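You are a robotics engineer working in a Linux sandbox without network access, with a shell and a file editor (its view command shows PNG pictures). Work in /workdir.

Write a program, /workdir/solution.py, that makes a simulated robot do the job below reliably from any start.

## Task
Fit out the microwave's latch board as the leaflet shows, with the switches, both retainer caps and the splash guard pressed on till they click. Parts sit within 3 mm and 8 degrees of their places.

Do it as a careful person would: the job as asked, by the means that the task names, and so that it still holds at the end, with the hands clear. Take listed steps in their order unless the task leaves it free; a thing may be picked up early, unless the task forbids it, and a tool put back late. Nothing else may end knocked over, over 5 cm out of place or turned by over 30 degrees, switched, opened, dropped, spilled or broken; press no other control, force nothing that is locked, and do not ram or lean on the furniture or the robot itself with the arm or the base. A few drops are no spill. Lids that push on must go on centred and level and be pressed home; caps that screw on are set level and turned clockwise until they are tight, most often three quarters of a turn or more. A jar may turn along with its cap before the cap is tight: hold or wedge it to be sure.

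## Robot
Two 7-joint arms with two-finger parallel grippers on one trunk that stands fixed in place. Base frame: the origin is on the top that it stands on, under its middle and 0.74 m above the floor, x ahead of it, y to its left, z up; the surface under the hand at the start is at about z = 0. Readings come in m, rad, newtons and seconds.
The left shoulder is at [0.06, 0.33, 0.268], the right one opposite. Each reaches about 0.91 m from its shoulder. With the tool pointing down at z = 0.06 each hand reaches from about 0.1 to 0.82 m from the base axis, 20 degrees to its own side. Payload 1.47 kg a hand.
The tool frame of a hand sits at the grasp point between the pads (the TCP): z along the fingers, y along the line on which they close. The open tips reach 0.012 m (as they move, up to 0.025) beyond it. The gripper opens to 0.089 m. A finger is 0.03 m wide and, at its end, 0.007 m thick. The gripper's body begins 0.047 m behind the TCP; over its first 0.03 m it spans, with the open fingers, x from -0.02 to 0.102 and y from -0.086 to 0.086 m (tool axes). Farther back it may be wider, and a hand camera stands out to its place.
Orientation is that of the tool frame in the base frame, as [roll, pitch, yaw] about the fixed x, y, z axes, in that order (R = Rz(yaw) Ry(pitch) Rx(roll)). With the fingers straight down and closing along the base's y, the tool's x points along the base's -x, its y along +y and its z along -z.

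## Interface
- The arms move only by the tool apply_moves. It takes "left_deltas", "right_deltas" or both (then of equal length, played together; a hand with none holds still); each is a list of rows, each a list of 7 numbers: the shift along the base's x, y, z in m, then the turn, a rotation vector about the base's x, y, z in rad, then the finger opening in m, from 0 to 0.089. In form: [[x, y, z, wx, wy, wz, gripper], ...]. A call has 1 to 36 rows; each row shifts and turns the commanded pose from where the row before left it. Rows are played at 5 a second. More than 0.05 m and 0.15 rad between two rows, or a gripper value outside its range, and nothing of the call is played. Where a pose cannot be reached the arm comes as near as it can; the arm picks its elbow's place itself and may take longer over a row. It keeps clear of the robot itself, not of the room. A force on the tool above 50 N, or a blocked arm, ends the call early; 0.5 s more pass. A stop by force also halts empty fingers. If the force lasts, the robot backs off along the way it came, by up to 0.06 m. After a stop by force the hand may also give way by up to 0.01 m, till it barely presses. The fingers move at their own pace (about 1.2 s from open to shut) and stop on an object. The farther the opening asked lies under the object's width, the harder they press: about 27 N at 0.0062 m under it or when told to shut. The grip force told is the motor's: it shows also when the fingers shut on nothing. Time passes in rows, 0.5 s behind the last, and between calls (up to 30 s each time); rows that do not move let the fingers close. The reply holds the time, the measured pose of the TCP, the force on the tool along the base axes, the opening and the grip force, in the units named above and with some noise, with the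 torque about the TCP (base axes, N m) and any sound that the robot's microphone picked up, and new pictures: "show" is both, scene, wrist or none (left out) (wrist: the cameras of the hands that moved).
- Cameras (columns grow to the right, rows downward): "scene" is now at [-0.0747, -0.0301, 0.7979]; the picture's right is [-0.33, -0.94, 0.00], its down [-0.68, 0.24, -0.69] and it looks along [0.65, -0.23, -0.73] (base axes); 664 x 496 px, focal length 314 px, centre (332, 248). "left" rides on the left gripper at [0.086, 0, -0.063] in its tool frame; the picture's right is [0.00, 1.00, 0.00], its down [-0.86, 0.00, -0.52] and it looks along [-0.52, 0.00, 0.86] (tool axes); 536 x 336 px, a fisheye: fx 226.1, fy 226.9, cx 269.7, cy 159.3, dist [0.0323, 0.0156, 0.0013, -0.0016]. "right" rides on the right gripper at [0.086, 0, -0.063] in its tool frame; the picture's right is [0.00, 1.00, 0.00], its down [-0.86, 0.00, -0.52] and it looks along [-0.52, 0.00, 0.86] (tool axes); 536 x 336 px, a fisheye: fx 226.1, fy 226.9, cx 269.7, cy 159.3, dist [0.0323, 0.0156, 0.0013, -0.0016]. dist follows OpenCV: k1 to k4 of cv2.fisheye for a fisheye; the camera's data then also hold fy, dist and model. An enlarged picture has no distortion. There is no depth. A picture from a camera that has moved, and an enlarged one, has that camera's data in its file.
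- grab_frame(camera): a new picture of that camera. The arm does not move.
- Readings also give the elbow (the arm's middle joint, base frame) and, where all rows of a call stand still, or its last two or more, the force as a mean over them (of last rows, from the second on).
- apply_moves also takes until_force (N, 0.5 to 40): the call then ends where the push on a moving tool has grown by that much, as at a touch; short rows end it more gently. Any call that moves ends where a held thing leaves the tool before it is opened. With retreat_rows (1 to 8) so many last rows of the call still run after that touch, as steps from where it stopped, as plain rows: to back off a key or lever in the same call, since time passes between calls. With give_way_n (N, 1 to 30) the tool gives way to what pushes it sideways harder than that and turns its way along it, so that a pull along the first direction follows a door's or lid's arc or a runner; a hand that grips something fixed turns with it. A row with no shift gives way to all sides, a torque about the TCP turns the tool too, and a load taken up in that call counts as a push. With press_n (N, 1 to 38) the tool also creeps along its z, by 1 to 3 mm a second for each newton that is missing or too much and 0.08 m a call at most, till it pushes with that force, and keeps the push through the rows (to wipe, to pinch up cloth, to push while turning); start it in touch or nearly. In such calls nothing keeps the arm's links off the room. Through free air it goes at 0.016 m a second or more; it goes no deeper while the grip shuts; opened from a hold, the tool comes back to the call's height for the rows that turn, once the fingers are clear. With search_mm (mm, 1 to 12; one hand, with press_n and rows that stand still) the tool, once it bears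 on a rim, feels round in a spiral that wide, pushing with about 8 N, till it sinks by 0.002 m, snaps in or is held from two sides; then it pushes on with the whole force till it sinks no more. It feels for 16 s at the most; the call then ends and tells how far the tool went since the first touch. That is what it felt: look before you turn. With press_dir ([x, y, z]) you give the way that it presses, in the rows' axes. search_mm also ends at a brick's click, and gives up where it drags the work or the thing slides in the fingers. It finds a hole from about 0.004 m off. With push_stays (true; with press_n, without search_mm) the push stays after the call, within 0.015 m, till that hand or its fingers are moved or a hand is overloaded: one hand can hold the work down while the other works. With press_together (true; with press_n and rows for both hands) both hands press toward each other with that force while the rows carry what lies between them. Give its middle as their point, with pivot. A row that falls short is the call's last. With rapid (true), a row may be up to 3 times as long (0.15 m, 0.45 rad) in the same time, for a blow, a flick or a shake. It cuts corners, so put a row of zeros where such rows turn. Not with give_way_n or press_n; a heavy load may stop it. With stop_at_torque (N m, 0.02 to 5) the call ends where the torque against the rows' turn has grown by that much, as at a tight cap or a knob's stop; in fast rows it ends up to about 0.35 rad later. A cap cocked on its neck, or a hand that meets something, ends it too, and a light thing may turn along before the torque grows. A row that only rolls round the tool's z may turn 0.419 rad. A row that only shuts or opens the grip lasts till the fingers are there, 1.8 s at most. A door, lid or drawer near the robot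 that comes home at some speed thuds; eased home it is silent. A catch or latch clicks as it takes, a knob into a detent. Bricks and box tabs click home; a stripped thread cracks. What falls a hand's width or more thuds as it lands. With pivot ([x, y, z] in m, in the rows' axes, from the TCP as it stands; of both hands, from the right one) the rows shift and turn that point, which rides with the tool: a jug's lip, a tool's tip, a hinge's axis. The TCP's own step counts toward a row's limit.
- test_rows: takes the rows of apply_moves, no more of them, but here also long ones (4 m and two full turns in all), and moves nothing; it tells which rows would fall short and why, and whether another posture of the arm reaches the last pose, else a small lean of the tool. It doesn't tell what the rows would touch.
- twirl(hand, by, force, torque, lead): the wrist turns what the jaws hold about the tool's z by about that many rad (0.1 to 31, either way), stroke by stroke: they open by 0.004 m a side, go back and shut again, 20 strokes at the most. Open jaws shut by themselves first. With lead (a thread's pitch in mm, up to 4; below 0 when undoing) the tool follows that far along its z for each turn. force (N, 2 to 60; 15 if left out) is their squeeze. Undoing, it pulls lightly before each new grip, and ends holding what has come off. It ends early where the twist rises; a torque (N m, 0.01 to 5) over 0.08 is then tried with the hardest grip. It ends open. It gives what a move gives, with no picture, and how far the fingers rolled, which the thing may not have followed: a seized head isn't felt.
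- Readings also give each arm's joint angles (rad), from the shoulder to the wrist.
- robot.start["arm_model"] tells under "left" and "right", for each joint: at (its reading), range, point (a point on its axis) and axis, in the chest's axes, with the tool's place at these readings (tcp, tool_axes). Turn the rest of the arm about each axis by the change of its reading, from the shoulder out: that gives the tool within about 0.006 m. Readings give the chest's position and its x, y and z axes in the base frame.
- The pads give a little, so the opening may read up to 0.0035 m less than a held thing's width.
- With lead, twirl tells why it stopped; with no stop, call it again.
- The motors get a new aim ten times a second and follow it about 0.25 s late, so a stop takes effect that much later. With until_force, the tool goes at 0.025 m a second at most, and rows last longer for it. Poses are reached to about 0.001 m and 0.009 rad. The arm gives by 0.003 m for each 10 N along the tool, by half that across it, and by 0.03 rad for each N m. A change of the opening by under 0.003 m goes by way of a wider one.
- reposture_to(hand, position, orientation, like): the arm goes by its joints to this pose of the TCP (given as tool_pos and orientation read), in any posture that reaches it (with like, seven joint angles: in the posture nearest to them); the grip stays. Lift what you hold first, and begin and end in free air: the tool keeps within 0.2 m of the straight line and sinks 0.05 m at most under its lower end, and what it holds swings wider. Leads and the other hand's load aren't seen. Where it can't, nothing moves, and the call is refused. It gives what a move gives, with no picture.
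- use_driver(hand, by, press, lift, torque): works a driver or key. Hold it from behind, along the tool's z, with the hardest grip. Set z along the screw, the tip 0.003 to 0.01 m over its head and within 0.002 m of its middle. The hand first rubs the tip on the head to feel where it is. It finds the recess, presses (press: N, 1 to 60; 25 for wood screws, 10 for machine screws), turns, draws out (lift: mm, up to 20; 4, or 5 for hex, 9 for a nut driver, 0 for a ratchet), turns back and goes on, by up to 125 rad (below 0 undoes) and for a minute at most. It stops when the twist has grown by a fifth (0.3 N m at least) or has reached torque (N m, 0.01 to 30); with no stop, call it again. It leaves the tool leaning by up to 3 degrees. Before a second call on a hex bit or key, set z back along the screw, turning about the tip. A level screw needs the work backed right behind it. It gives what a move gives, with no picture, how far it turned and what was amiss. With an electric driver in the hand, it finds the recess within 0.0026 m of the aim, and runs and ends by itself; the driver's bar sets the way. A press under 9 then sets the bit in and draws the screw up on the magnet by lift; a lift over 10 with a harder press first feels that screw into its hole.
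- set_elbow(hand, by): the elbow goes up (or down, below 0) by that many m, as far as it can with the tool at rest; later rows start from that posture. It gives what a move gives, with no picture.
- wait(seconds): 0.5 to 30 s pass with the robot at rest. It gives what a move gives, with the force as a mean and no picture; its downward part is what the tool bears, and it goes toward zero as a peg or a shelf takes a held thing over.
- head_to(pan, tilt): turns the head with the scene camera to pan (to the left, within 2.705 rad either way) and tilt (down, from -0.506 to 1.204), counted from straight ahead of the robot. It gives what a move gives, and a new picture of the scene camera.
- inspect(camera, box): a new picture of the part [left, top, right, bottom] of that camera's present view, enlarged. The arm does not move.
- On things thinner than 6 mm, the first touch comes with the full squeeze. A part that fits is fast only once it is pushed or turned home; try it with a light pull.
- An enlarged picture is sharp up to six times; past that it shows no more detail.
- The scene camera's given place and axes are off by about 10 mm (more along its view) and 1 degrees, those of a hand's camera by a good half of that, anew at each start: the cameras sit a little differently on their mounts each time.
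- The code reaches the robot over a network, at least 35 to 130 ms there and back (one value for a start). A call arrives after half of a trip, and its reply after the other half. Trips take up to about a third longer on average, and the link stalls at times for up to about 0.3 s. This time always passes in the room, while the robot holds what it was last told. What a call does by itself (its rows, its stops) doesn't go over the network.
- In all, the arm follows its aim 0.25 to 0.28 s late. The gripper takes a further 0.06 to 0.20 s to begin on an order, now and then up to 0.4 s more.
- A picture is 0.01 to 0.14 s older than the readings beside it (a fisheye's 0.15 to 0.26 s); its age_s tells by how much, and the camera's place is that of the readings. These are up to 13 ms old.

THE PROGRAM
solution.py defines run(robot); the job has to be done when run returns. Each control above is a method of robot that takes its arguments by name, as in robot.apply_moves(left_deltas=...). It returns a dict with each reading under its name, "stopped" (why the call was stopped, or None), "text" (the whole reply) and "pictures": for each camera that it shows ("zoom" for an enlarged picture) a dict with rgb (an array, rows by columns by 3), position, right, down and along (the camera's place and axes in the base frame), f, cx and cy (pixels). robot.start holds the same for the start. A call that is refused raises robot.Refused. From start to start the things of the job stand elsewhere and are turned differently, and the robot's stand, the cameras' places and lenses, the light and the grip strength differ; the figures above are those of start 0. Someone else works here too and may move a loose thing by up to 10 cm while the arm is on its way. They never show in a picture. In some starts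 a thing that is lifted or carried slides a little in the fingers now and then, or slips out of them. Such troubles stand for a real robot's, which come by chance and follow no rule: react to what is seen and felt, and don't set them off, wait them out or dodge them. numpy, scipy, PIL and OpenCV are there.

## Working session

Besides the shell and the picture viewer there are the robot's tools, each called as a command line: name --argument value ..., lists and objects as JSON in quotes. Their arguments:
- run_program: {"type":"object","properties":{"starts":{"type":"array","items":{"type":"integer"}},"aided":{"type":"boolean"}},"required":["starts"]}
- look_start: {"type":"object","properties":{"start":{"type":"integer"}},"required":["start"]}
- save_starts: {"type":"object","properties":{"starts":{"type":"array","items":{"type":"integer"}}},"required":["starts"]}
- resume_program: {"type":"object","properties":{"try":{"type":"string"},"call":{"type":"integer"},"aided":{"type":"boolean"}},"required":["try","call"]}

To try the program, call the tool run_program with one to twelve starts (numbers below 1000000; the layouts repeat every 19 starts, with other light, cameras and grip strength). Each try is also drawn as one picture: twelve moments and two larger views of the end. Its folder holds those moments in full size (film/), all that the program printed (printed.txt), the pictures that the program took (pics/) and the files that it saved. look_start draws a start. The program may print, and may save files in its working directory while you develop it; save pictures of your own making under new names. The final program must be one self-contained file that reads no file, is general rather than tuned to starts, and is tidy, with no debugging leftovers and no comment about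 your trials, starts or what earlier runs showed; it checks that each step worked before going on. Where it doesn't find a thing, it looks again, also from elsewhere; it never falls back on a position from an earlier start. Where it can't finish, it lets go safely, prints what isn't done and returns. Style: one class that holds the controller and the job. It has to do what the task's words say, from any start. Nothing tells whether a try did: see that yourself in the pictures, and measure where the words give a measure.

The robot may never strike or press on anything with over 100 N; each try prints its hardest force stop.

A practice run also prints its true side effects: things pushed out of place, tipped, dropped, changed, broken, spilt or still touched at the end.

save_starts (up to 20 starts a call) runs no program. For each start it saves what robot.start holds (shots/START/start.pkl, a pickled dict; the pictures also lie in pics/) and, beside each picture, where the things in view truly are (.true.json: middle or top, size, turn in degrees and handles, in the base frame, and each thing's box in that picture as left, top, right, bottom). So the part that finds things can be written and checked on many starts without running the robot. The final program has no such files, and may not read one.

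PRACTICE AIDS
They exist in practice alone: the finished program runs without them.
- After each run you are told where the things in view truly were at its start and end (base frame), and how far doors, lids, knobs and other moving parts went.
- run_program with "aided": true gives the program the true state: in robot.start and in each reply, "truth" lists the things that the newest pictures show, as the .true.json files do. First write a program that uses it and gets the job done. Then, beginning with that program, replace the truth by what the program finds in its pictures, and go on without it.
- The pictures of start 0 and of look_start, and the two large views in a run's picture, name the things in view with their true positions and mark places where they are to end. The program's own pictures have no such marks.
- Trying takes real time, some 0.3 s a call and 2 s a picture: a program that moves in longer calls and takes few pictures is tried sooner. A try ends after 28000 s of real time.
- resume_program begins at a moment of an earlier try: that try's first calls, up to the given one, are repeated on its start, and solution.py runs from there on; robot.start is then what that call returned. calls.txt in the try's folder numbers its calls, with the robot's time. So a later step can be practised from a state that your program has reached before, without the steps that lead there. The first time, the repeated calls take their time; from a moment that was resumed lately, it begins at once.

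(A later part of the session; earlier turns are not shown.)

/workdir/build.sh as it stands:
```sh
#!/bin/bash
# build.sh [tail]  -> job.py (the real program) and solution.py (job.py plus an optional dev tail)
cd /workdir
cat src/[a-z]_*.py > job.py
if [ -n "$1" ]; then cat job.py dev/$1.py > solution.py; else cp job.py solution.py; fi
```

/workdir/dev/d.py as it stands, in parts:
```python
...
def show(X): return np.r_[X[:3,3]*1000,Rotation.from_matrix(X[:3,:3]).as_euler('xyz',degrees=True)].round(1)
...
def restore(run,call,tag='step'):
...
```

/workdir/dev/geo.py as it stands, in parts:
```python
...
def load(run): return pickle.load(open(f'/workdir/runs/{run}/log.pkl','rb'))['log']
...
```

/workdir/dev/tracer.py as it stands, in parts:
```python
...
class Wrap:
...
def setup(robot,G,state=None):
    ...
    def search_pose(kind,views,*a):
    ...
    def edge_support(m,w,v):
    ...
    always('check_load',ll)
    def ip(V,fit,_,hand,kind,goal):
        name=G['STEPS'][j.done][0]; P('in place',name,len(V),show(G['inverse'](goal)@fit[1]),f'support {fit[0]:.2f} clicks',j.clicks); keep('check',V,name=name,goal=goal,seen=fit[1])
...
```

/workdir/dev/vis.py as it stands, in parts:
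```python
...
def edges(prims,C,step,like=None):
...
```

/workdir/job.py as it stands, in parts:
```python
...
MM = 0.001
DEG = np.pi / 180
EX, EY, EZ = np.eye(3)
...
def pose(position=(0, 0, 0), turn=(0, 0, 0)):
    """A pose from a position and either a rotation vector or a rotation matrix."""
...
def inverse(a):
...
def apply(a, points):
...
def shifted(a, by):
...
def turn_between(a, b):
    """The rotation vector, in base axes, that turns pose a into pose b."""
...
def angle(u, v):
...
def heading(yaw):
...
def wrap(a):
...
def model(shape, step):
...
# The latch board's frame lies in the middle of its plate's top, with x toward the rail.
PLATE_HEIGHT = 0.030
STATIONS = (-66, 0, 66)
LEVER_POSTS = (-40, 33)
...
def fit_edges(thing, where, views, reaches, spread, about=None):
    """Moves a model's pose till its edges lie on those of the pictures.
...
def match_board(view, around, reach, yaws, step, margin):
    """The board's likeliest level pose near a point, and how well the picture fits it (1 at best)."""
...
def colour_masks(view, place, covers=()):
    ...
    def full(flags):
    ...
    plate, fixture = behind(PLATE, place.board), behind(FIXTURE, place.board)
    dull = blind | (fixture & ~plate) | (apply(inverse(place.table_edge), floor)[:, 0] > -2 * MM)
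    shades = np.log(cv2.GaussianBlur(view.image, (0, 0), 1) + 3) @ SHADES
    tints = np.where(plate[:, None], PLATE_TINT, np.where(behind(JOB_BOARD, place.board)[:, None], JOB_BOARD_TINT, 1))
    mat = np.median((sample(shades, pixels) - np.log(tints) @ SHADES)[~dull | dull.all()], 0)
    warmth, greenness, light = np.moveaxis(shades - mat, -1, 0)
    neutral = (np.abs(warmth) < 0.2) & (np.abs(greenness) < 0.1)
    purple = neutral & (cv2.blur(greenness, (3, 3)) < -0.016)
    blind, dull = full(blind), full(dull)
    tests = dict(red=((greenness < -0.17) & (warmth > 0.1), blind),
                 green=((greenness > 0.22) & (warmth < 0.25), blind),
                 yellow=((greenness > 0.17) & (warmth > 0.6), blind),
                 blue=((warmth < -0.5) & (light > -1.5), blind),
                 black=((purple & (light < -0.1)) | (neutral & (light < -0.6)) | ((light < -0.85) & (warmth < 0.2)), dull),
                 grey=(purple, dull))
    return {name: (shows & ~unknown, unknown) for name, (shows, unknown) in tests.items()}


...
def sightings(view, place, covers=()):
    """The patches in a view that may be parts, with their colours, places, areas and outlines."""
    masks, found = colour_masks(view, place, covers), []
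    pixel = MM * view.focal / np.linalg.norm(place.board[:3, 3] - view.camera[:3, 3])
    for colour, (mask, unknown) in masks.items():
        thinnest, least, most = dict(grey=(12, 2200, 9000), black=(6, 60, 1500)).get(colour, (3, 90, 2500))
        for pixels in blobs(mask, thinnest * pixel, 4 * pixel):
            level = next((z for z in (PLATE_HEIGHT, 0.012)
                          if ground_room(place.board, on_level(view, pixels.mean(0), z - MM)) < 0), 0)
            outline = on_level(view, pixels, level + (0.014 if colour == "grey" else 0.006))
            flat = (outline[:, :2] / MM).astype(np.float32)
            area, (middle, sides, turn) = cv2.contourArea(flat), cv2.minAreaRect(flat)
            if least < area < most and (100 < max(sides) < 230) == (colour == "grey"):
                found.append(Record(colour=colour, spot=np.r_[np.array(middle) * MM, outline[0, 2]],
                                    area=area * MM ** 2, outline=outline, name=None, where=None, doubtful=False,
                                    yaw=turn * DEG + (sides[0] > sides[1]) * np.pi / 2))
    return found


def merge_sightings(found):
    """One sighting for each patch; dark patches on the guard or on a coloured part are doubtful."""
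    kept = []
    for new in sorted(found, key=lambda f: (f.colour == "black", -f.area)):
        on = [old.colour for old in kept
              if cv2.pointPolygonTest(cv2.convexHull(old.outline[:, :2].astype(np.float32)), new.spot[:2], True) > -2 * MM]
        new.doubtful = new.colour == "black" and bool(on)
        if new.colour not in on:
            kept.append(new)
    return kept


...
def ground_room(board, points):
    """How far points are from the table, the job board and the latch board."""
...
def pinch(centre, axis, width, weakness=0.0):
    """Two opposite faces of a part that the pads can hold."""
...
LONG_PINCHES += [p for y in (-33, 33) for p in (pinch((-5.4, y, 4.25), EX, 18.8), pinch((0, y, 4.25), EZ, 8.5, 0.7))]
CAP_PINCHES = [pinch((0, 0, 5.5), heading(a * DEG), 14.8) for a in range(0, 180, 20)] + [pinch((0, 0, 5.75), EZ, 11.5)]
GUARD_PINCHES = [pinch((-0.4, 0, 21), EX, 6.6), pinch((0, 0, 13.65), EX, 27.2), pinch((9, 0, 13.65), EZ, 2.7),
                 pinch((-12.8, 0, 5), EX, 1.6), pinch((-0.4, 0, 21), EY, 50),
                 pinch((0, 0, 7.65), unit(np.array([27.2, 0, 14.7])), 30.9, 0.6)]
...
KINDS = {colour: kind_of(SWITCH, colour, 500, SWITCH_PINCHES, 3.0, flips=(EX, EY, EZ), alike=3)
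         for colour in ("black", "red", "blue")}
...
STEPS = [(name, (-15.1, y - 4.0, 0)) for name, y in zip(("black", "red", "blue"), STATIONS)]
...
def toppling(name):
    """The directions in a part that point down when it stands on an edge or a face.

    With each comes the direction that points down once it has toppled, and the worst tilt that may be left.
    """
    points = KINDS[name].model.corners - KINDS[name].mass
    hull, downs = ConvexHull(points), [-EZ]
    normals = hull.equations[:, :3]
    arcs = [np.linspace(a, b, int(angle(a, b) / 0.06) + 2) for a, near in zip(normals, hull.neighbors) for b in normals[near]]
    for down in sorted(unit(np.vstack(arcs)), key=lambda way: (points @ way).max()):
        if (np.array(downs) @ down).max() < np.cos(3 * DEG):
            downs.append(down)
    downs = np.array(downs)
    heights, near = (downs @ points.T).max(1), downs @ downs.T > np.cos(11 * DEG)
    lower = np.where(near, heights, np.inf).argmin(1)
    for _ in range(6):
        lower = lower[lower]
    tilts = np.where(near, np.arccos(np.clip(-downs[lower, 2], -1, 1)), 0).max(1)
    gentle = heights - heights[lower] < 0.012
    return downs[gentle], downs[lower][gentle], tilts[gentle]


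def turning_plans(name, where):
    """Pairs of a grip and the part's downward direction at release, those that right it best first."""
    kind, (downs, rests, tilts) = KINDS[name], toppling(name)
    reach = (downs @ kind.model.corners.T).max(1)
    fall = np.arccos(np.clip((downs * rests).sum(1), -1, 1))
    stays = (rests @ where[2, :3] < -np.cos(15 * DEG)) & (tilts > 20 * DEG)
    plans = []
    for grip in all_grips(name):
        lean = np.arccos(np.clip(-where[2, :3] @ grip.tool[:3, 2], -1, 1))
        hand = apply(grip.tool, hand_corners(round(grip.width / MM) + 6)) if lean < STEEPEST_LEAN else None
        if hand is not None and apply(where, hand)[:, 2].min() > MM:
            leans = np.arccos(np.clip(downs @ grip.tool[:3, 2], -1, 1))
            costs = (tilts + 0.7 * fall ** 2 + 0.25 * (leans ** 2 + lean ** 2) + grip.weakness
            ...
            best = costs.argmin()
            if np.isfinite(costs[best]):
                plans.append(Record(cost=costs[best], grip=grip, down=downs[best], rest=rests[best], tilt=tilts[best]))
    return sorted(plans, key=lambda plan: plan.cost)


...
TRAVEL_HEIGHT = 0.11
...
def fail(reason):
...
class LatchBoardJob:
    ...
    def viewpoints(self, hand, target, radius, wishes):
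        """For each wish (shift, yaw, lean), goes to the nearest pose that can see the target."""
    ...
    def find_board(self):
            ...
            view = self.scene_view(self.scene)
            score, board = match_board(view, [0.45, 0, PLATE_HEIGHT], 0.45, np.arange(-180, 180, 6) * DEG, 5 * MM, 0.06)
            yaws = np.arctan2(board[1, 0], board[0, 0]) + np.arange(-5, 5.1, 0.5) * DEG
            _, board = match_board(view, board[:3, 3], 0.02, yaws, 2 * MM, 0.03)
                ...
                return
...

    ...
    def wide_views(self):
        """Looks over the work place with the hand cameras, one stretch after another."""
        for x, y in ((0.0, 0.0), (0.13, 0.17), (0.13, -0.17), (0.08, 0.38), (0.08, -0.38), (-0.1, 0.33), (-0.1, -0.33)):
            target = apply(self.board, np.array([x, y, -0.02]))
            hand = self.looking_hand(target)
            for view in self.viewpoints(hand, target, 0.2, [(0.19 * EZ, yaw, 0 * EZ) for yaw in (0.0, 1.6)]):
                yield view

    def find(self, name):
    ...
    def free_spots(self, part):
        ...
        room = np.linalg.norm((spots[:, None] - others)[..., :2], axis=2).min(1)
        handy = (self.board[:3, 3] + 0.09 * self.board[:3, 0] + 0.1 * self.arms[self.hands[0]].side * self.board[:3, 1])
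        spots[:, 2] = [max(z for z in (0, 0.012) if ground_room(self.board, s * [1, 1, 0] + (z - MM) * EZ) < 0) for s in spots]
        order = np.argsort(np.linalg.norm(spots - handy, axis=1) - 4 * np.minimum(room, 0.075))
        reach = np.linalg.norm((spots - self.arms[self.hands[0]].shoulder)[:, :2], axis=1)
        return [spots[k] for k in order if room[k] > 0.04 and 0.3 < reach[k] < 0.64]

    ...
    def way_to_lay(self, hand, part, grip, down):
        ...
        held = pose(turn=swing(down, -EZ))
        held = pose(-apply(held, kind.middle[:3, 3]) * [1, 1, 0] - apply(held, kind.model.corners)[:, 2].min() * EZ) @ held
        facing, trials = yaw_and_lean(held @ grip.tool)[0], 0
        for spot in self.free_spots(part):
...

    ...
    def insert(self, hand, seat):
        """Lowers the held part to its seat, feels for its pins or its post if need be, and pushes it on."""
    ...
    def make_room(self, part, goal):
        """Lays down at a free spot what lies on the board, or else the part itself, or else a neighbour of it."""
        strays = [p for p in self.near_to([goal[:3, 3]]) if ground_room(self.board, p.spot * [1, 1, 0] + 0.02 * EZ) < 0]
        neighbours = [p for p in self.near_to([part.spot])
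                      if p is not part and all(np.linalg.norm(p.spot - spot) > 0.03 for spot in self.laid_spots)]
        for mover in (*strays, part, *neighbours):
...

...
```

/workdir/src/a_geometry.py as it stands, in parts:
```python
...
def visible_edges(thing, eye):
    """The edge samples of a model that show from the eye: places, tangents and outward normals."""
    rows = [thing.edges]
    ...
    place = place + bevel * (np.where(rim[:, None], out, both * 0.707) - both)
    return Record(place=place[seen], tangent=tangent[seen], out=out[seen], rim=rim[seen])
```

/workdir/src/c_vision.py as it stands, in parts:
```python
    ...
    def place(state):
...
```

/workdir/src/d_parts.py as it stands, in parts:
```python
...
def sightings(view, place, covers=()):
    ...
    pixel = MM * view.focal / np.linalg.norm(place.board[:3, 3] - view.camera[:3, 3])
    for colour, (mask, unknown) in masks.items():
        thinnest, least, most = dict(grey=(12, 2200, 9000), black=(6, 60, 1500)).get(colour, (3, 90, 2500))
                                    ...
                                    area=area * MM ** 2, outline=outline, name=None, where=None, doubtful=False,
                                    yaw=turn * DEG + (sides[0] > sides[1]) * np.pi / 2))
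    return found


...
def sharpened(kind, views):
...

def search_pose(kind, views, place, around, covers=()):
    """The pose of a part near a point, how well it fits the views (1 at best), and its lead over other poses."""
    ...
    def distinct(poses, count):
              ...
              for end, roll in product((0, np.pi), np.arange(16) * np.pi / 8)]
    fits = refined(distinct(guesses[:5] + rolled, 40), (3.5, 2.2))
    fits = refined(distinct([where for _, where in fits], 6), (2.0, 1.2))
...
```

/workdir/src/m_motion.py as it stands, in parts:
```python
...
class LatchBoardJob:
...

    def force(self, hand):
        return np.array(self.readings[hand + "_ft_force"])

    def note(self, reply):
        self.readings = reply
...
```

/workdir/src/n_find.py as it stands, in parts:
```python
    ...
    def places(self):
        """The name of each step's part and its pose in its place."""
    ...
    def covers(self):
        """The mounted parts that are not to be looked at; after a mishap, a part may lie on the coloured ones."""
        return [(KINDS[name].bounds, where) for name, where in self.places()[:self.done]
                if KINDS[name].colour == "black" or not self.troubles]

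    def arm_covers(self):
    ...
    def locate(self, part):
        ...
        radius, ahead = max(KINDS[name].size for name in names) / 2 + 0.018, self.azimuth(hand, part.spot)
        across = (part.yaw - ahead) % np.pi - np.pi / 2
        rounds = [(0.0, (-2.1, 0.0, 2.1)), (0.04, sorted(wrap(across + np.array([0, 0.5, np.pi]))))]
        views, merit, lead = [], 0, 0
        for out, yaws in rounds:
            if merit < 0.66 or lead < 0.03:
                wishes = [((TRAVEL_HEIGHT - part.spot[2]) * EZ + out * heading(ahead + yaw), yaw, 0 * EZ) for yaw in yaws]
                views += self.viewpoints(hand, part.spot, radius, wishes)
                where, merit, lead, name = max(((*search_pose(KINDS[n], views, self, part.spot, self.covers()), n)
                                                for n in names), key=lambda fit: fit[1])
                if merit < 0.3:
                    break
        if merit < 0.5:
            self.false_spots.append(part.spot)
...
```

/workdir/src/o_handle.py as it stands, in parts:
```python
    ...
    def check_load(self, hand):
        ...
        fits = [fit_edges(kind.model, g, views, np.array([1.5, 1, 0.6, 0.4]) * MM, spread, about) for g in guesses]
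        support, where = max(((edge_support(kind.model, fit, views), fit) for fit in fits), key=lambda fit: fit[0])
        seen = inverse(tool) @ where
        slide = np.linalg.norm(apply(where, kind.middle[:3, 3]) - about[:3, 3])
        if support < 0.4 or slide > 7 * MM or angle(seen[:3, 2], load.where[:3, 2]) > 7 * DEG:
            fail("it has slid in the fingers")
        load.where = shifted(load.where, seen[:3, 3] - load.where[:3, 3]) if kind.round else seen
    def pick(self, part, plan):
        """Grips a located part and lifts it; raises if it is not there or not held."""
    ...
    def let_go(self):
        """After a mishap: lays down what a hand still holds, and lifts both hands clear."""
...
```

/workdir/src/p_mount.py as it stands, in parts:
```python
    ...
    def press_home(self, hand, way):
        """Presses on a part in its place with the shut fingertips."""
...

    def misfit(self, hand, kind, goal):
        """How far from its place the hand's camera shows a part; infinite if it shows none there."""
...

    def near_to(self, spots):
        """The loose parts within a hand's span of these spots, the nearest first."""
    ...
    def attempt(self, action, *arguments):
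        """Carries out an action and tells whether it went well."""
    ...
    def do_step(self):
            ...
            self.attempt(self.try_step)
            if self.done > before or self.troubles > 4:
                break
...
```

View /tmp/a.png

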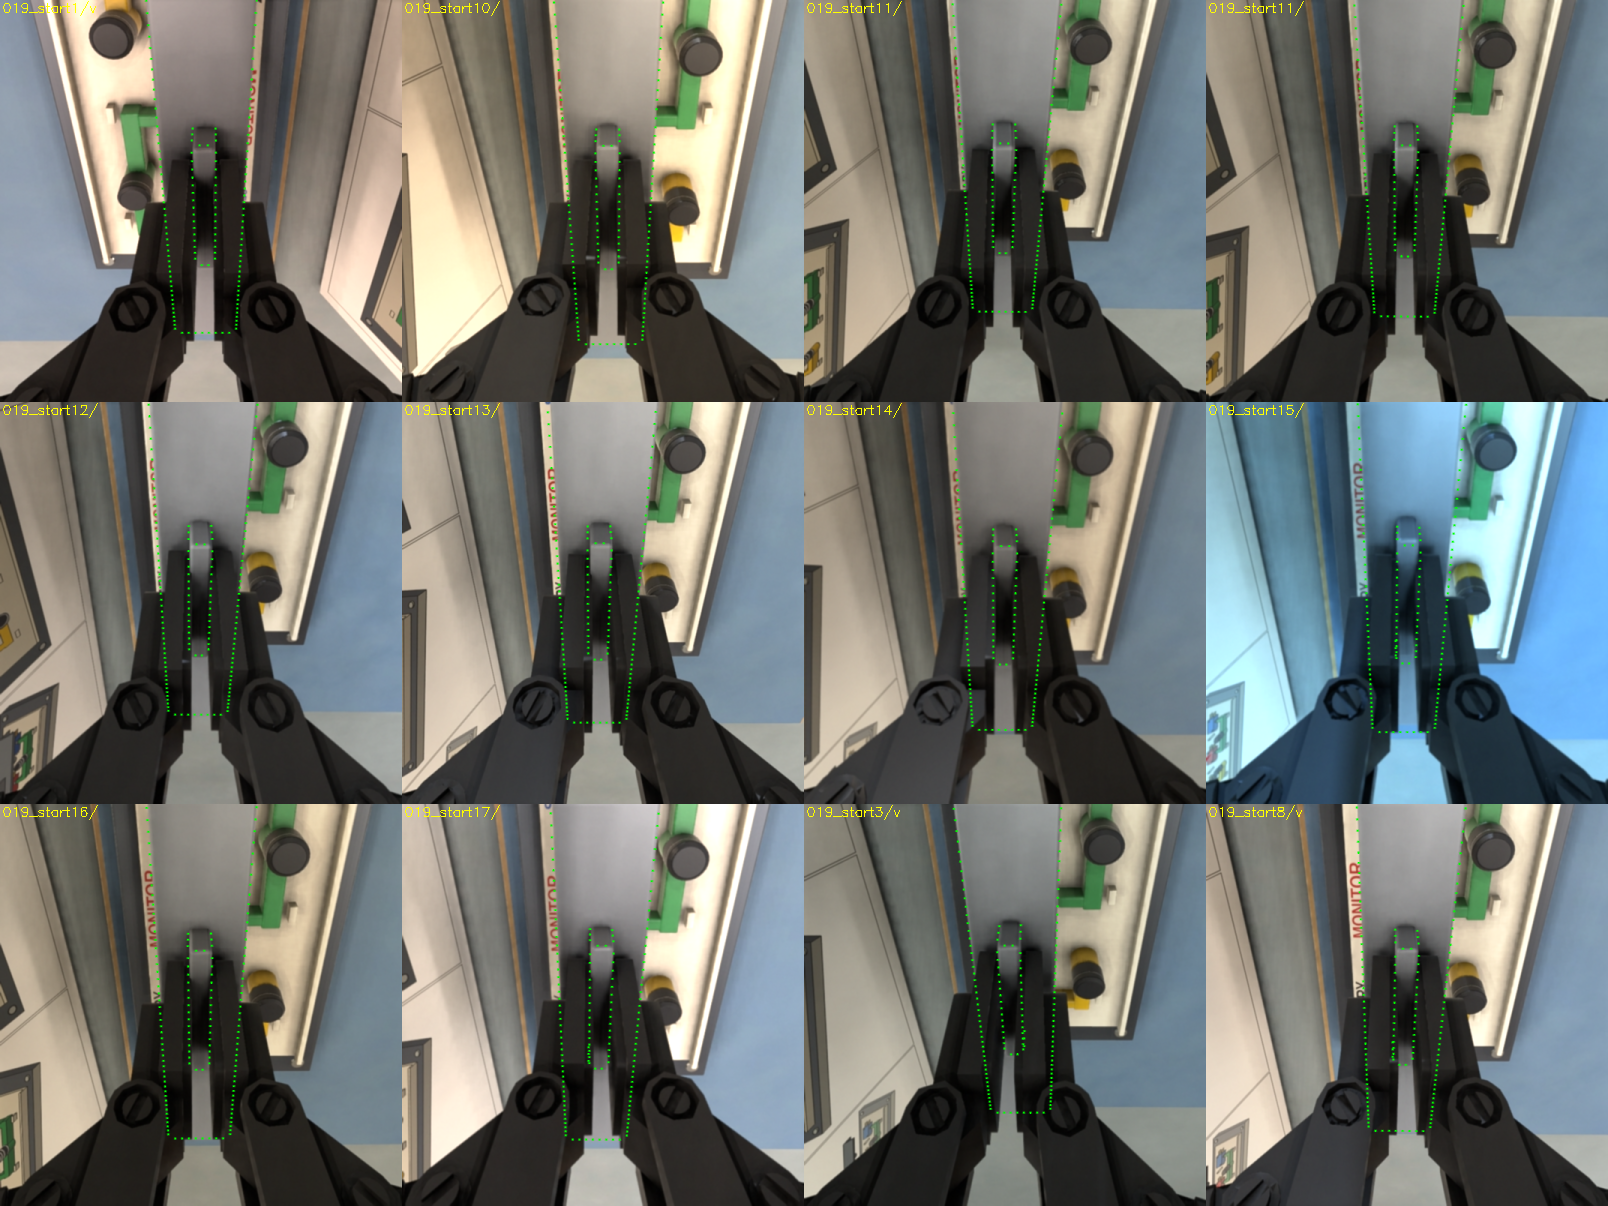

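```bash
cd /workdir && cp -r src /tmp/src_019 && python - <<'E'
import re
def sub(f,a,b):
    s=open(f).read(); assert s.count(a)==1,(f,a,s.count(a)); open(f,'w').write(s.replace(a,b))
sub('src/n_find.py','''        """The mounted parts that are not to be looked at; after a mishap, a part may lie on the coloured ones."""
        return [(KINDS[name].bounds, where) for name, where in self.places()[:self.done]
                if KINDS[name].colour == "black" or not self.troubles]
''','''        """The mounted parts to be disregarded; after a mishap, only those of a loose part's colour."""
        loose = [KINDS[name].colour for name, _ in STEPS[self.done:]]
        return [(KINDS[name].bounds, where) for name, where in self.places()[:self.done]
                if KINDS[name].colour in loose or not self.troubles]
''')
sub('src/n_find.py','''        across = (part.yaw - ahead) % np.pi - np.pi / 2
        rounds = [(0.0, (-2.1, 0.0, 2.1)), (0.04, sorted(wrap(across + np.array([0, 0.5, np.pi]))))]
        views, merit, lead = [], 0, 0
        for out, yaws in rounds:
            if merit < 0.66 or lead < 0.03:
                wishes = [((TRAVEL_HEIGHT - part.spot[2]) * EZ + out * heading(ahead + yaw), yaw, 0 * EZ) for yaw in yaws]
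                views += self.viewpoints(hand, part.spot, radius, wishes)
                where, merit, lead, name = max(((*search_pose(KINDS[n], views, self, part.spot, self.covers()), n)
                                                for n in names), key=lambda fit: fit[1])
                if merit < 0.3:
                    break
''','''        broadside = sorted(wrap(part.across - ahead + np.array([0, 0.5, np.pi])))
        hints = [where for _, where in self.places()[self.done:self.done + 1]
                 if np.linalg.norm(where[:3, 3] - part.spot) < radius]
        views, above = [], (TRAVEL_HEIGHT - part.spot[2]) * EZ
        for out, yaws in ((0.0, (-2.1, 0.0, 2.1)), (0.04, broadside)):
            wishes = [(above + out * heading(ahead + yaw), yaw, 0 * EZ) for yaw in yaws]
            views += self.viewpoints(hand, part.spot, radius, wishes)
            fits = [(*search_pose(KINDS[n], views, self, part.spot, self.covers(), hints), n) for n in names]
            where, merit, lead, name = max(fits, key=lambda fit: fit[1])
            if merit < 0.3 or (merit > 0.66 and lead > 0.035):
                break
''')
sub('src/d_parts.py','''yaw=turn * DEG + (sides[0] > sides[1]) * np.pi / 2))''','''across=turn * DEG + (sides[0] > sides[1]) * np.pi / 2))''')
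sub('src/d_parts.py','''def search_pose(kind, views, place, around, covers=()):''','''def search_pose(kind, views, place, around, covers=(), hints=()):''')
sub('src/d_parts.py','''distinct(guesses[:5] + rolled, 40)''','''distinct([*hints, *guesses[:5], *rolled], 40)''')
sub('src/o_handle.py','''        support, where = max(((edge_support(kind.model, fit, views), fit) for fit in fits), key=lambda fit: fit[0])
        seen = inverse(tool) @ where
        slide = np.linalg.norm(apply(where, kind.middle[:3, 3]) - about[:3, 3])
        if support < 0.4 or slide > 7 * MM or angle(seen[:3, 2], load.where[:3, 2]) > 7 * DEG:
''','''        supports = np.array([edge_support(kind.model, fit, views) for fit in fits])
        slides = np.array([np.linalg.norm(apply(fit, kind.middle[:3, 3]) - about[:3, 3]) for fit in fits])
        best = (supports - 20 * slides).argmax()
        seen = inverse(tool) @ fits[best]
        if supports.max() < 0.36 or slides[best] > 7 * MM or angle(seen[:3, 2], load.where[:3, 2]) > 7 * DEG:
''')
s=open('src/p_mount.py').read()
a=s.index('    def misfit('); b=s.index('    def near_to(')
s=s[:a]+'''    def misfit(self, hand, kind, goal, yaws):
        """How far from its place the hand's camera shows a part, with three degrees counted as a millimetre."""
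        target = apply(goal, kind.middle[:3, 3])
        wishes = [((TRAVEL_HEIGHT - target[2]) * EZ, yaw, 0 * EZ) for yaw in yaws]
        views = sharpened(kind, list(self.viewpoints(hand, target, kind.size / 2 + 0.012, wishes)))
        if not views:
            fail("its place cannot be seen")
        where = fit_edges(kind.model, goal, views, np.array([2.5, 1.5, 1, 0.6]) * MM, [3 * MM] * 3 + [0.1] * 3,
                          goal @ kind.middle)
        if edge_support(kind.model, where, views) < 0.42:
            fail("it does not show in its place")
        turn = angle(where[:3, 2], goal[:3, 2]) if kind.round else np.linalg.norm(turn_between(where, goal))
        return np.linalg.norm(apply(where, kind.middle[:3, 3]) - target) + turn / (3 * DEG) * MM

    def secure(self, kind, plan, yaws):
        """Makes sure that a part is in its place and has clicked; presses it home if it has not."""
        self.let_go()
        misfit = self.misfit(plan.hand, kind, plan.goal, yaws)
        if kind.snaps and self.clicks < 1 and misfit < 6 * MM:
            self.press_home(plan.hand, plan.put)
            misfit = self.misfit(plan.hand, kind, plan.goal, yaws)
        if kind.snaps and self.clicks < 1:
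            fail("it has not clicked")
        if misfit > (4 if kind.snaps else 2.8) * MM:
            fail("it does not sit in its place")

    def mount(self, part, plan):
        """Puts a located part on. Where the first look at it is not good, it takes another from elsewhere."""
        kind = KINDS[part.name]
        self.pick(part, plan)
        self.clicks = 0
        if self.attempt(self.put_on, plan) or self.clicks > 0:
            if not self.attempt(self.secure, kind, plan, (-1.0, 1.0)):
                self.secure(kind, plan, (-2.0, 0.0, 2.0))
            self.done += 1

'''+s[b:]
s=s.replace("self.troubles > 4","self.troubles > 6")
open('src/p_mount.py','w').write(s)
E
sed -i 's/def ip(V,fit,_,hand,kind,goal):/def ip(V,fit,_,hand,kind,goal,*a):/' dev/tracer.py
./build.sh && awk 'length>118 {print FILENAME": "FNR": "length}' src/*.py
```

```text
src/d_parts.py: 60: 123
src/d_parts.py: 97: 123
src/e_grips.py: 56: 119
src/e_grips.py: 115: 126
src/e_grips.py: 146: 119
src/m_motion.py: 277: 120
src/n_find.py: 108: 120
src/o_handle.py: 78: 120
src/o_handle.py: 79: 127
src/o_handle.py: 97: 123
src/p_mount.py: 89: 120
```

```bash
cd /workdir && python - <<'E'
def sub(f,a,b):
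    s=open(f).read(); assert s.count(a)==1,(f,a,s.count(a)); open(f,'w').write(s.replace(a,b))
f='src/d_parts.py'
sub(f,'''    blind, dull = full(blind), full(dull)
''','''    dark = (purple & (light < -0.1)) | (neutral & (light < -0.6)) | ((light < -0.85) & (warmth < 0.2))
    blind, dull = full(blind), full(dull)
''')
sub(f,'''                 black=((purple & (light < -0.1)) | (neutral & (light < -0.6)) | ((light < -0.85) & (warmth < 0.2)), dull),
                 grey=(purple, dull))''','''                 black=(dark, dull), grey=(purple, dull))''')
sub(f,'''    kept = []
    for new in sorted(found, key=lambda f: (f.colour == "black", -f.area)):
        on = [old.colour for old in kept
              if cv2.pointPolygonTest(cv2.convexHull(old.outline[:, :2].astype(np.float32)), new.spot[:2], True) > -2 * MM]
''','''    def depth_in(patch, spot):
        return cv2.pointPolygonTest(cv2.convexHull(patch.outline[:, :2].astype(np.float32)), spot[:2], True)

    kept = []
    for new in sorted(found, key=lambda f: (f.colour == "black", -f.area)):
        on = [old.colour for old in kept if depth_in(old, new.spot) > -2 * MM]
''')
f='src/e_grips.py'
sub(f,'''CAP_PINCHES = [pinch((0, 0, 5.5), heading(a * DEG), 14.8) for a in range(0, 180, 20)] + [pinch((0, 0, 5.75), EZ, 11.5)]
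''','''CAP_PINCHES = [pinch((0, 0, 5.5), heading(a * DEG), 14.8) for a in range(0, 180, 20)]
CAP_PINCHES += [pinch((0, 0, 5.75), EZ, 11.5)]
''')
sub(f,'''    arcs = [np.linspace(a, b, int(angle(a, b) / 0.06) + 2) for a, near in zip(normals, hull.neighbors) for b in normals[near]]
''','''    arcs = [np.linspace(a, b, int(angle(a, b) / 0.06) + 2)
            for a, near in zip(normals, hull.neighbors) for b in normals[near]]
''')
sub(f,'''                plans.append(Record(cost=costs[best], grip=grip, down=downs[best], rest=rests[best], tilt=tilts[best]))
''','''                plans.append(Record(cost=costs[best], grip=grip, down=downs[best], rest=rests[best]))
''')
sub('src/m_motion.py','''            score, board = match_board(view, [0.45, 0, PLATE_HEIGHT], 0.45, np.arange(-180, 180, 6) * DEG, 5 * MM, 0.06)
''','''            yaws = np.arange(-180, 180, 6) * DEG
            score, board = match_board(view, [0.45, 0, PLATE_HEIGHT], 0.45, yaws, 5 * MM, 0.06)
''')
sub('src/n_find.py','''        for x, y in ((0.0, 0.0), (0.13, 0.17), (0.13, -0.17), (0.08, 0.38), (0.08, -0.38), (-0.1, 0.33), (-0.1, -0.33)):
''','''        for x, y in ((0, 0), (0.13, 0.17), (0.13, -0.17), (0.08, 0.38), (0.08, -0.38), (-0.1, 0.33), (-0.1, -0.33)):
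''')
sub('src/n_find.py','''            for view in self.viewpoints(hand, target, 0.2, [(0.19 * EZ, yaw, 0 * EZ) for yaw in (0.0, 1.6)]):
                yield view
''','''            yield from self.viewpoints(hand, target, 0.2, [(0.19 * EZ, yaw, 0 * EZ) for yaw in (0.0, 1.6)])
''')
f='src/o_handle.py'
sub(f,'''        handy = (self.board[:3, 3] + 0.09 * self.board[:3, 0] + 0.1 * self.arms[self.hands[0]].side * self.board[:3, 1])
        spots[:, 2] = [max(z for z in (0, 0.012) if ground_room(self.board, s * [1, 1, 0] + (z - MM) * EZ) < 0) for s in spots]
        order = np.argsort(np.linalg.norm(spots - handy, axis=1) - 4 * np.minimum(room, 0.075))
        reach = np.linalg.norm((spots - self.arms[self.hands[0]].shoulder)[:, :2], axis=1)
''','''        arm = self.arms[self.hands[0]]
        handy = apply(self.board, np.array([0.09, 0.1 * arm.side, 0]))
        on_job_board = ground_room(self.board, spots * [1, 1, 0] + (JOB_BOARD_HEIGHT - MM) * EZ) < 0
        spots[:, 2] = JOB_BOARD_HEIGHT * on_job_board
        order = np.argsort(np.linalg.norm(spots - handy, axis=1) - 4 * np.minimum(room, 0.075))
        reach = np.linalg.norm((spots - arm.shoulder)[:, :2], axis=1)
''')
sub(f,'''        held = pose(-apply(held, kind.middle[:3, 3]) * [1, 1, 0] - apply(held, kind.model.corners)[:, 2].min() * EZ) @ held
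''','''        middle, lowest = apply(held, kind.middle[:3, 3]), apply(held, kind.model.corners)[:, 2].min()
        held = shifted(held, -np.array([middle[0], middle[1], lowest]))
''')
sub('src/p_mount.py','''        strays = [p for p in self.near_to([goal[:3, 3]]) if ground_room(self.board, p.spot * [1, 1, 0] + 0.02 * EZ) < 0]
''','''        strays = [p for p in self.near_to([goal[:3, 3]])
                  if ground_room(self.board, p.spot * [1, 1, 0] + 0.02 * EZ) < 0]
''')
sub('src/b_things.py','''PLATE_HEIGHT = 0.030
''','''PLATE_HEIGHT, JOB_BOARD_HEIGHT = 0.030, 0.012
''')
sub('src/d_parts.py','for z in (PLATE_HEIGHT, 0.012)','for z in (PLATE_HEIGHT, JOB_BOARD_HEIGHT)')
E
grep -n "\.rest\b\|\.tilt\b\|\.rim\b" src/*.py dev/t_cover.py dev/t_plan.py | cut -c1-150
./build.sh && awk 'length>118 {print FILENAME": "FNR": "length}' src/*.py
cat > dev/unused.py <<'E'
import ast,re,collections
src=open('/workdir/job.py').read(); t=ast.parse(src)
names=collections.Counter(n.id for n in ast.walk(t) if isinstance(n,ast.Name) and isinstance(n.ctx,ast.Load))
attrs=collections.Counter(n.attr for n in ast.walk(t) if isinstance(n,ast.Attribute) and isinstance(n.ctx,ast.Load))
for n in t.body:
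    if isinstance(n,ast.FunctionDef) and not names[n.name]: print('func',n.name)
    if isinstance(n,ast.Assign):
        for x in ast.walk(n.targets[0]):
            if isinstance(x,ast.Name) and not names[x.id]: print('const',x.id)
    if isinstance(n,ast.ClassDef):
        for m in n.body:
            if isinstance(m,ast.FunctionDef) and not attrs[m.name]: print('meth',m.name)
for n in ast.walk(t):
    if isinstance(n,ast.Call) and getattr(n.func,'id','')=='Record':
        for k in n.keywords:
            if k.arg and not attrs[k.arg]: print('field',k.arg,n.lineno)
    if isinstance(n,ast.FunctionDef):
        loads={x.id for x in ast.walk(n) if isinstance(x,ast.Name) and isinstance(x.ctx,ast.Load)}
        for a in n.args.args:
            if a.arg not in loads and a.arg!='self': print('arg',n.name,a.arg)
        for x in ast.walk(n):
            if isinstance(x,ast.Name) and isinstance(x.ctx,ast.Store) and x.id not in loads and x.id!='_': print('local',n.name,x.id)
import builtins
defined={x.id for x in ast.walk(t) if isinstance(x,ast.Name) and isinstance(x.ctx,ast.Store)}|{x.name for x in ast.walk(t) if isinstance(x,(ast.FunctionDef,ast.ClassDef))}|{x.arg for x in ast.walk(t) if isinstance(x,ast.arg)}|{a.asname or a.name for x in ast.walk(t) if isinstance(x,(ast.Import,ast.ImportFrom)) for a in x.names}|set(dir(builtins))|{'trouble'}
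print('undefined',[n for n in names if n not in defined])
E
python dev/unused.py; cat dev/t_cover.py
```

```text
src/c_vision.py:101:                  miss=miss, strength=middle[best] * found, rim=edges.rim[keep])
dev/t_plan.py:13:        if n<=top and (sum(C.values())-C["blocked"]<6 or r[0]=="["): print(f'cost {t.cost:.2f} w {t.grip.width*1000:.1f} grip',show(t
meth __init__
meth force
func run
local sightings unknown
field out 239
field rest 993
undefined []
"random rest poses -> is there a chain of plans?"
import os; os.environ['OMP_NUM_THREADS']=os.environ['OPENBLAS_NUM_THREADS']='1'
from t_reach import *
from d import show
import warnings; warnings.simplefilter('ignore')
from scipy.optimize import minimize
W=[world(s) for s in range(19)]
SP={'guard':[],'other':[]}
for j,T in W:
    for t in T:
        if 'latch' not in t['name']: SP['guard' if 'guard' in t['name'] else 'other'].append(np.array(t['centre'])-j.board[:3,3])
def settle(kind,X,board):
    P=kind.points[::max(1,len(kind.points)//500)]; P=np.vstack([P,kind.model.corners])
    def drop(X):
        p=apply(inverse(board),apply(X,P)); g=np.full(len(p),-.03)
        for s in JOB_BOARD+FIXTURE[:1]+PLATE: g=np.where(((p[:,:2]>s.lo[:2])&(p[:,:2]<s.hi[:2])).all(1),np.maximum(g,s.hi[2]),g)
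        return shifted(X,(g-p[:,2]).max()*EZ)
    X=drop(X); h=lambda X:apply(X,kind.mass)[2]
    for step in [.05]*30+[.015]*10+[.004]*6:
        c=pose(apply(X,kind.mass)); ax=[heading(a) for a in np.arange(12)*np.pi/6+np.random.rand()]+[s*unit(X[:3,k]*[1,1,0]) for k in range(3) for s in(1,-1)]
        Y=min((drop(c@pose(turn=step*a)@inverse(c)@X) for a in ax),key=h)
        if h(Y)<h(X): X=Y
    return X
def case(seed,name=None):
    rng=np.random.default_rng(seed); np.random.seed(seed); j,_=W[rng.integers(19)]; name=name or ['blue','blue','yellow','green','cap','guard'][seed%6]; kind=KINDS[name]
    j.hands=sorted(HANDS,key=lambda h:np.linalg.norm(j.arms[h].shoulder-j.board[:3,3])); j.table_edge=j.board@pose([.253,0,-.03]); j.failed_grips=[]
    k=[n for n,_ in STEPS].index(name)
    j.done=k
    while True:
        S=SP['guard' if name=='guard' else 'other']; p=j.board[:3,3]+S[rng.integers(len(S))]+rng.normal(0,.015,3)
        D,R,_=toppling(name); down=-EZ if rng.random()<.4 else R[rng.integers(len(R))]
        X=pose(p,(rng.normal(0,.3)+np.pi*rng.integers(2) if name=='guard' else rng.uniform(-np.pi,np.pi))*EZ)@pose(turn=swing(down,-EZ))@inverse(kind.middle)
        X=settle(kind,X,j.board); pts=apply(X,kind.points); b=apply(inverse(j.board),pts)
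        if stand_distance(apply(inverse(j.stand),pts)).min()>.015 and b[:,0].max()<.245 and (np.abs(b[:,:2])>[.06,.125]).any(1).all(): return j,name,j.places()[k][1],X
def rest_part(name,X):
    kind=KINDS[name]
    if kind.round and abs(X[2,2])<.99:
        across=unit(np.cross(X[:3,2],EZ)); X=pose(X[:3,3],np.array([across,np.cross(X[:3,2],across),X[:3,2]]).T)
    return Record(name=name,where=X,spot=apply(X,kind.middle[:3,3]),colour=kind.colour)
def chain(seed):
    j,name,place,X=case(seed); t=time.time(); first=X; out=''
    for n in range(6):
        part=rest_part(name,X); j.parts=[part]
        if j.mounting_plan(part,place): out+='M'; break
        plan=j.turning_plan(part)
        if not plan: out+='-FAIL'; break
        out+=f'T{plan.grip.width*1000:.0f} '; X=settle(KINDS[name],plan.put.at@inverse(plan.grip.tool),j.board)
    else: out+='-LOOP'
    return seed,name,out,time.time()-t,show(inverse(j.board)@first),round(angle(first[:3,2],EZ)/DEG),j.board[:2,3]
if __name__=='__main__':
    from multiprocessing import Pool
    seeds=range(*map(int,sys.argv[1].split(':'))) if ':' in sys.argv[1] else list(map(int,sys.argv[1:])); R=[]
    with Pool(2) as P:
        for r in P.imap_unordered(chain,seeds):
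            R.append(r)
            if '-' in r[2] or r[2].count('T')>2 or r[3]>30 or len(seeds)<40: print(r[0],r[1],r[2],f'{r[3]:.0f}s',r[4],'tilt',r[5],r[6],flush=True)
    print(len(R),'cases; failed',sum('-' in r[2] for r in R),'turns',np.bincount([r[2].count('T') for r in R]),'mean time',np.mean([r[3] for r in R]).round(1))
```

```bash
cd /workdir && python - <<'E'
def sub(f,a,b):
    s=open(f).read(); assert s.count(a)==1,(f,a,s.count(a)); open(f,'w').write(s.replace(a,b))
sub('src/m_motion.py','''    def force(self, hand):
        return np.array(self.readings[hand + "_ft_force"])

''','')
sub('src/d_parts.py','for colour, (mask, unknown) in masks.items():','for colour, (mask, _) in masks.items():')
sub('src/a_geometry.py','''    """The edge samples of a model that show from the eye: places, tangents and outward normals."""''','''    """The places and tangents of a model's edge samples that show from the eye."""''')
sub('src/a_geometry.py','Record(place=place[seen], tangent=tangent[seen], out=out[seen], rim=rim[seen])','Record(place=place[seen], tangent=tangent[seen])')
sub('src/c_vision.py','strength=middle[best] * found, rim=edges.rim[keep])','strength=middle[best] * found)')
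sub('src/e_grips.py','down=downs[best], rest=rests[best]))','down=downs[best]))')
E
./build.sh trace && python dev/unused.py && cat > /tmp/g.py <<'E'
import sys; sys.path.insert(0,'/workdir/dev')
from d import *
k=KINDS['guard']
j=restore('019_start11',324); j.troubles=1
for c in (324,354,393,414,540,573):
    d=kept('019_start11',c)
    p=d['part']; j.board=d['board']; j.stand=d['stand']; j.table_edge=d['table_edge']
    w,m,l=search_pose(k,d['views'][:3],j,p.spot,j.covers(),[j.places()[7][1]])
    print(c,f"{show(inverse(j.board)@w) if w is not None else None} {m:.2f} {l:.2f}",flush=True)
# misfit figures of the saved checks
R=[]
for f in sorted(glob.glob('runs/019_*/views/*_check.pkl')):
    d=pickle.load(open(f,'rb')); kind=KINDS[d['name']]; where,goal=d['seen'],d['goal']
    turn = angle(where[:3, 2], goal[:3, 2]) if kind.round else np.linalg.norm(turn_between(where, goal))
    R.append((d['name'],np.linalg.norm(apply(where, kind.middle[:3, 3]) - apply(goal, kind.middle[:3, 3]))*1000 + turn / (3 * DEG)))
for n in KINDS: print(n,np.sort([r for m,r in R if m==n]))
E
python /tmp/g.py; timeout 500 python dev/t_cover.py 0:120
```

```text
meth __init__
func run
undefined []
324 [-17.8  -0.   -0.2  -0.    0.   -0.4] 0.69 0.07
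354 [-17.9   0.1  -0.2  -0.    0.   -0.5] 0.71 0.07
393 [-17.3   0.1  -0.2   0.   -0.  179.4] 0.64 0.00
414 [-17.7  -0.1  -0.2  -0.    0.   -0.4] 0.69 0.02
540 [-17.8   0.2  -0.2  -0.    0.   -0.5] 0.71 0.06
573 [-17.8   0.2  -0.2  -0.    0.   -0.4] 0.67 0.07
black [0.82 0.94 1.04 1.13 1.13 1.24 1.29 1.6  1.61 1.99 2.28]
red [0.52 0.75 0.79 0.87 1.04 1.07 1.12 1.15 1.2  1.25 1.78]
blue [0.63 0.75 0.76 0.81 0.84 0.93 1.08 1.16 1.18 1.31 1.36]
yellow [0.65 0.81 0.9  0.95 0.96 1.1  1.18 1.27 1.55 1.67 1.68 3.27]
green [0.67 0.79 1.09 1.11 1.15 1.21 1.28 1.28 1.41 1.46 1.78]
cap [0.26 0.27 0.3  0.32 0.39 0.48 0.49 0.52 0.53 0.53 0.56 0.57 0.57 0.58 0.61 0.76 0.78 0.84 0.99 1.01 1.02 1.07]
guard [0.73 0.8  1.02 1.02 1.22 1.25 1.34 1.4  1.57 1.61 1.78 2.  ]
120 cases; failed 0 turns [50 44 26] mean time 2.0
```

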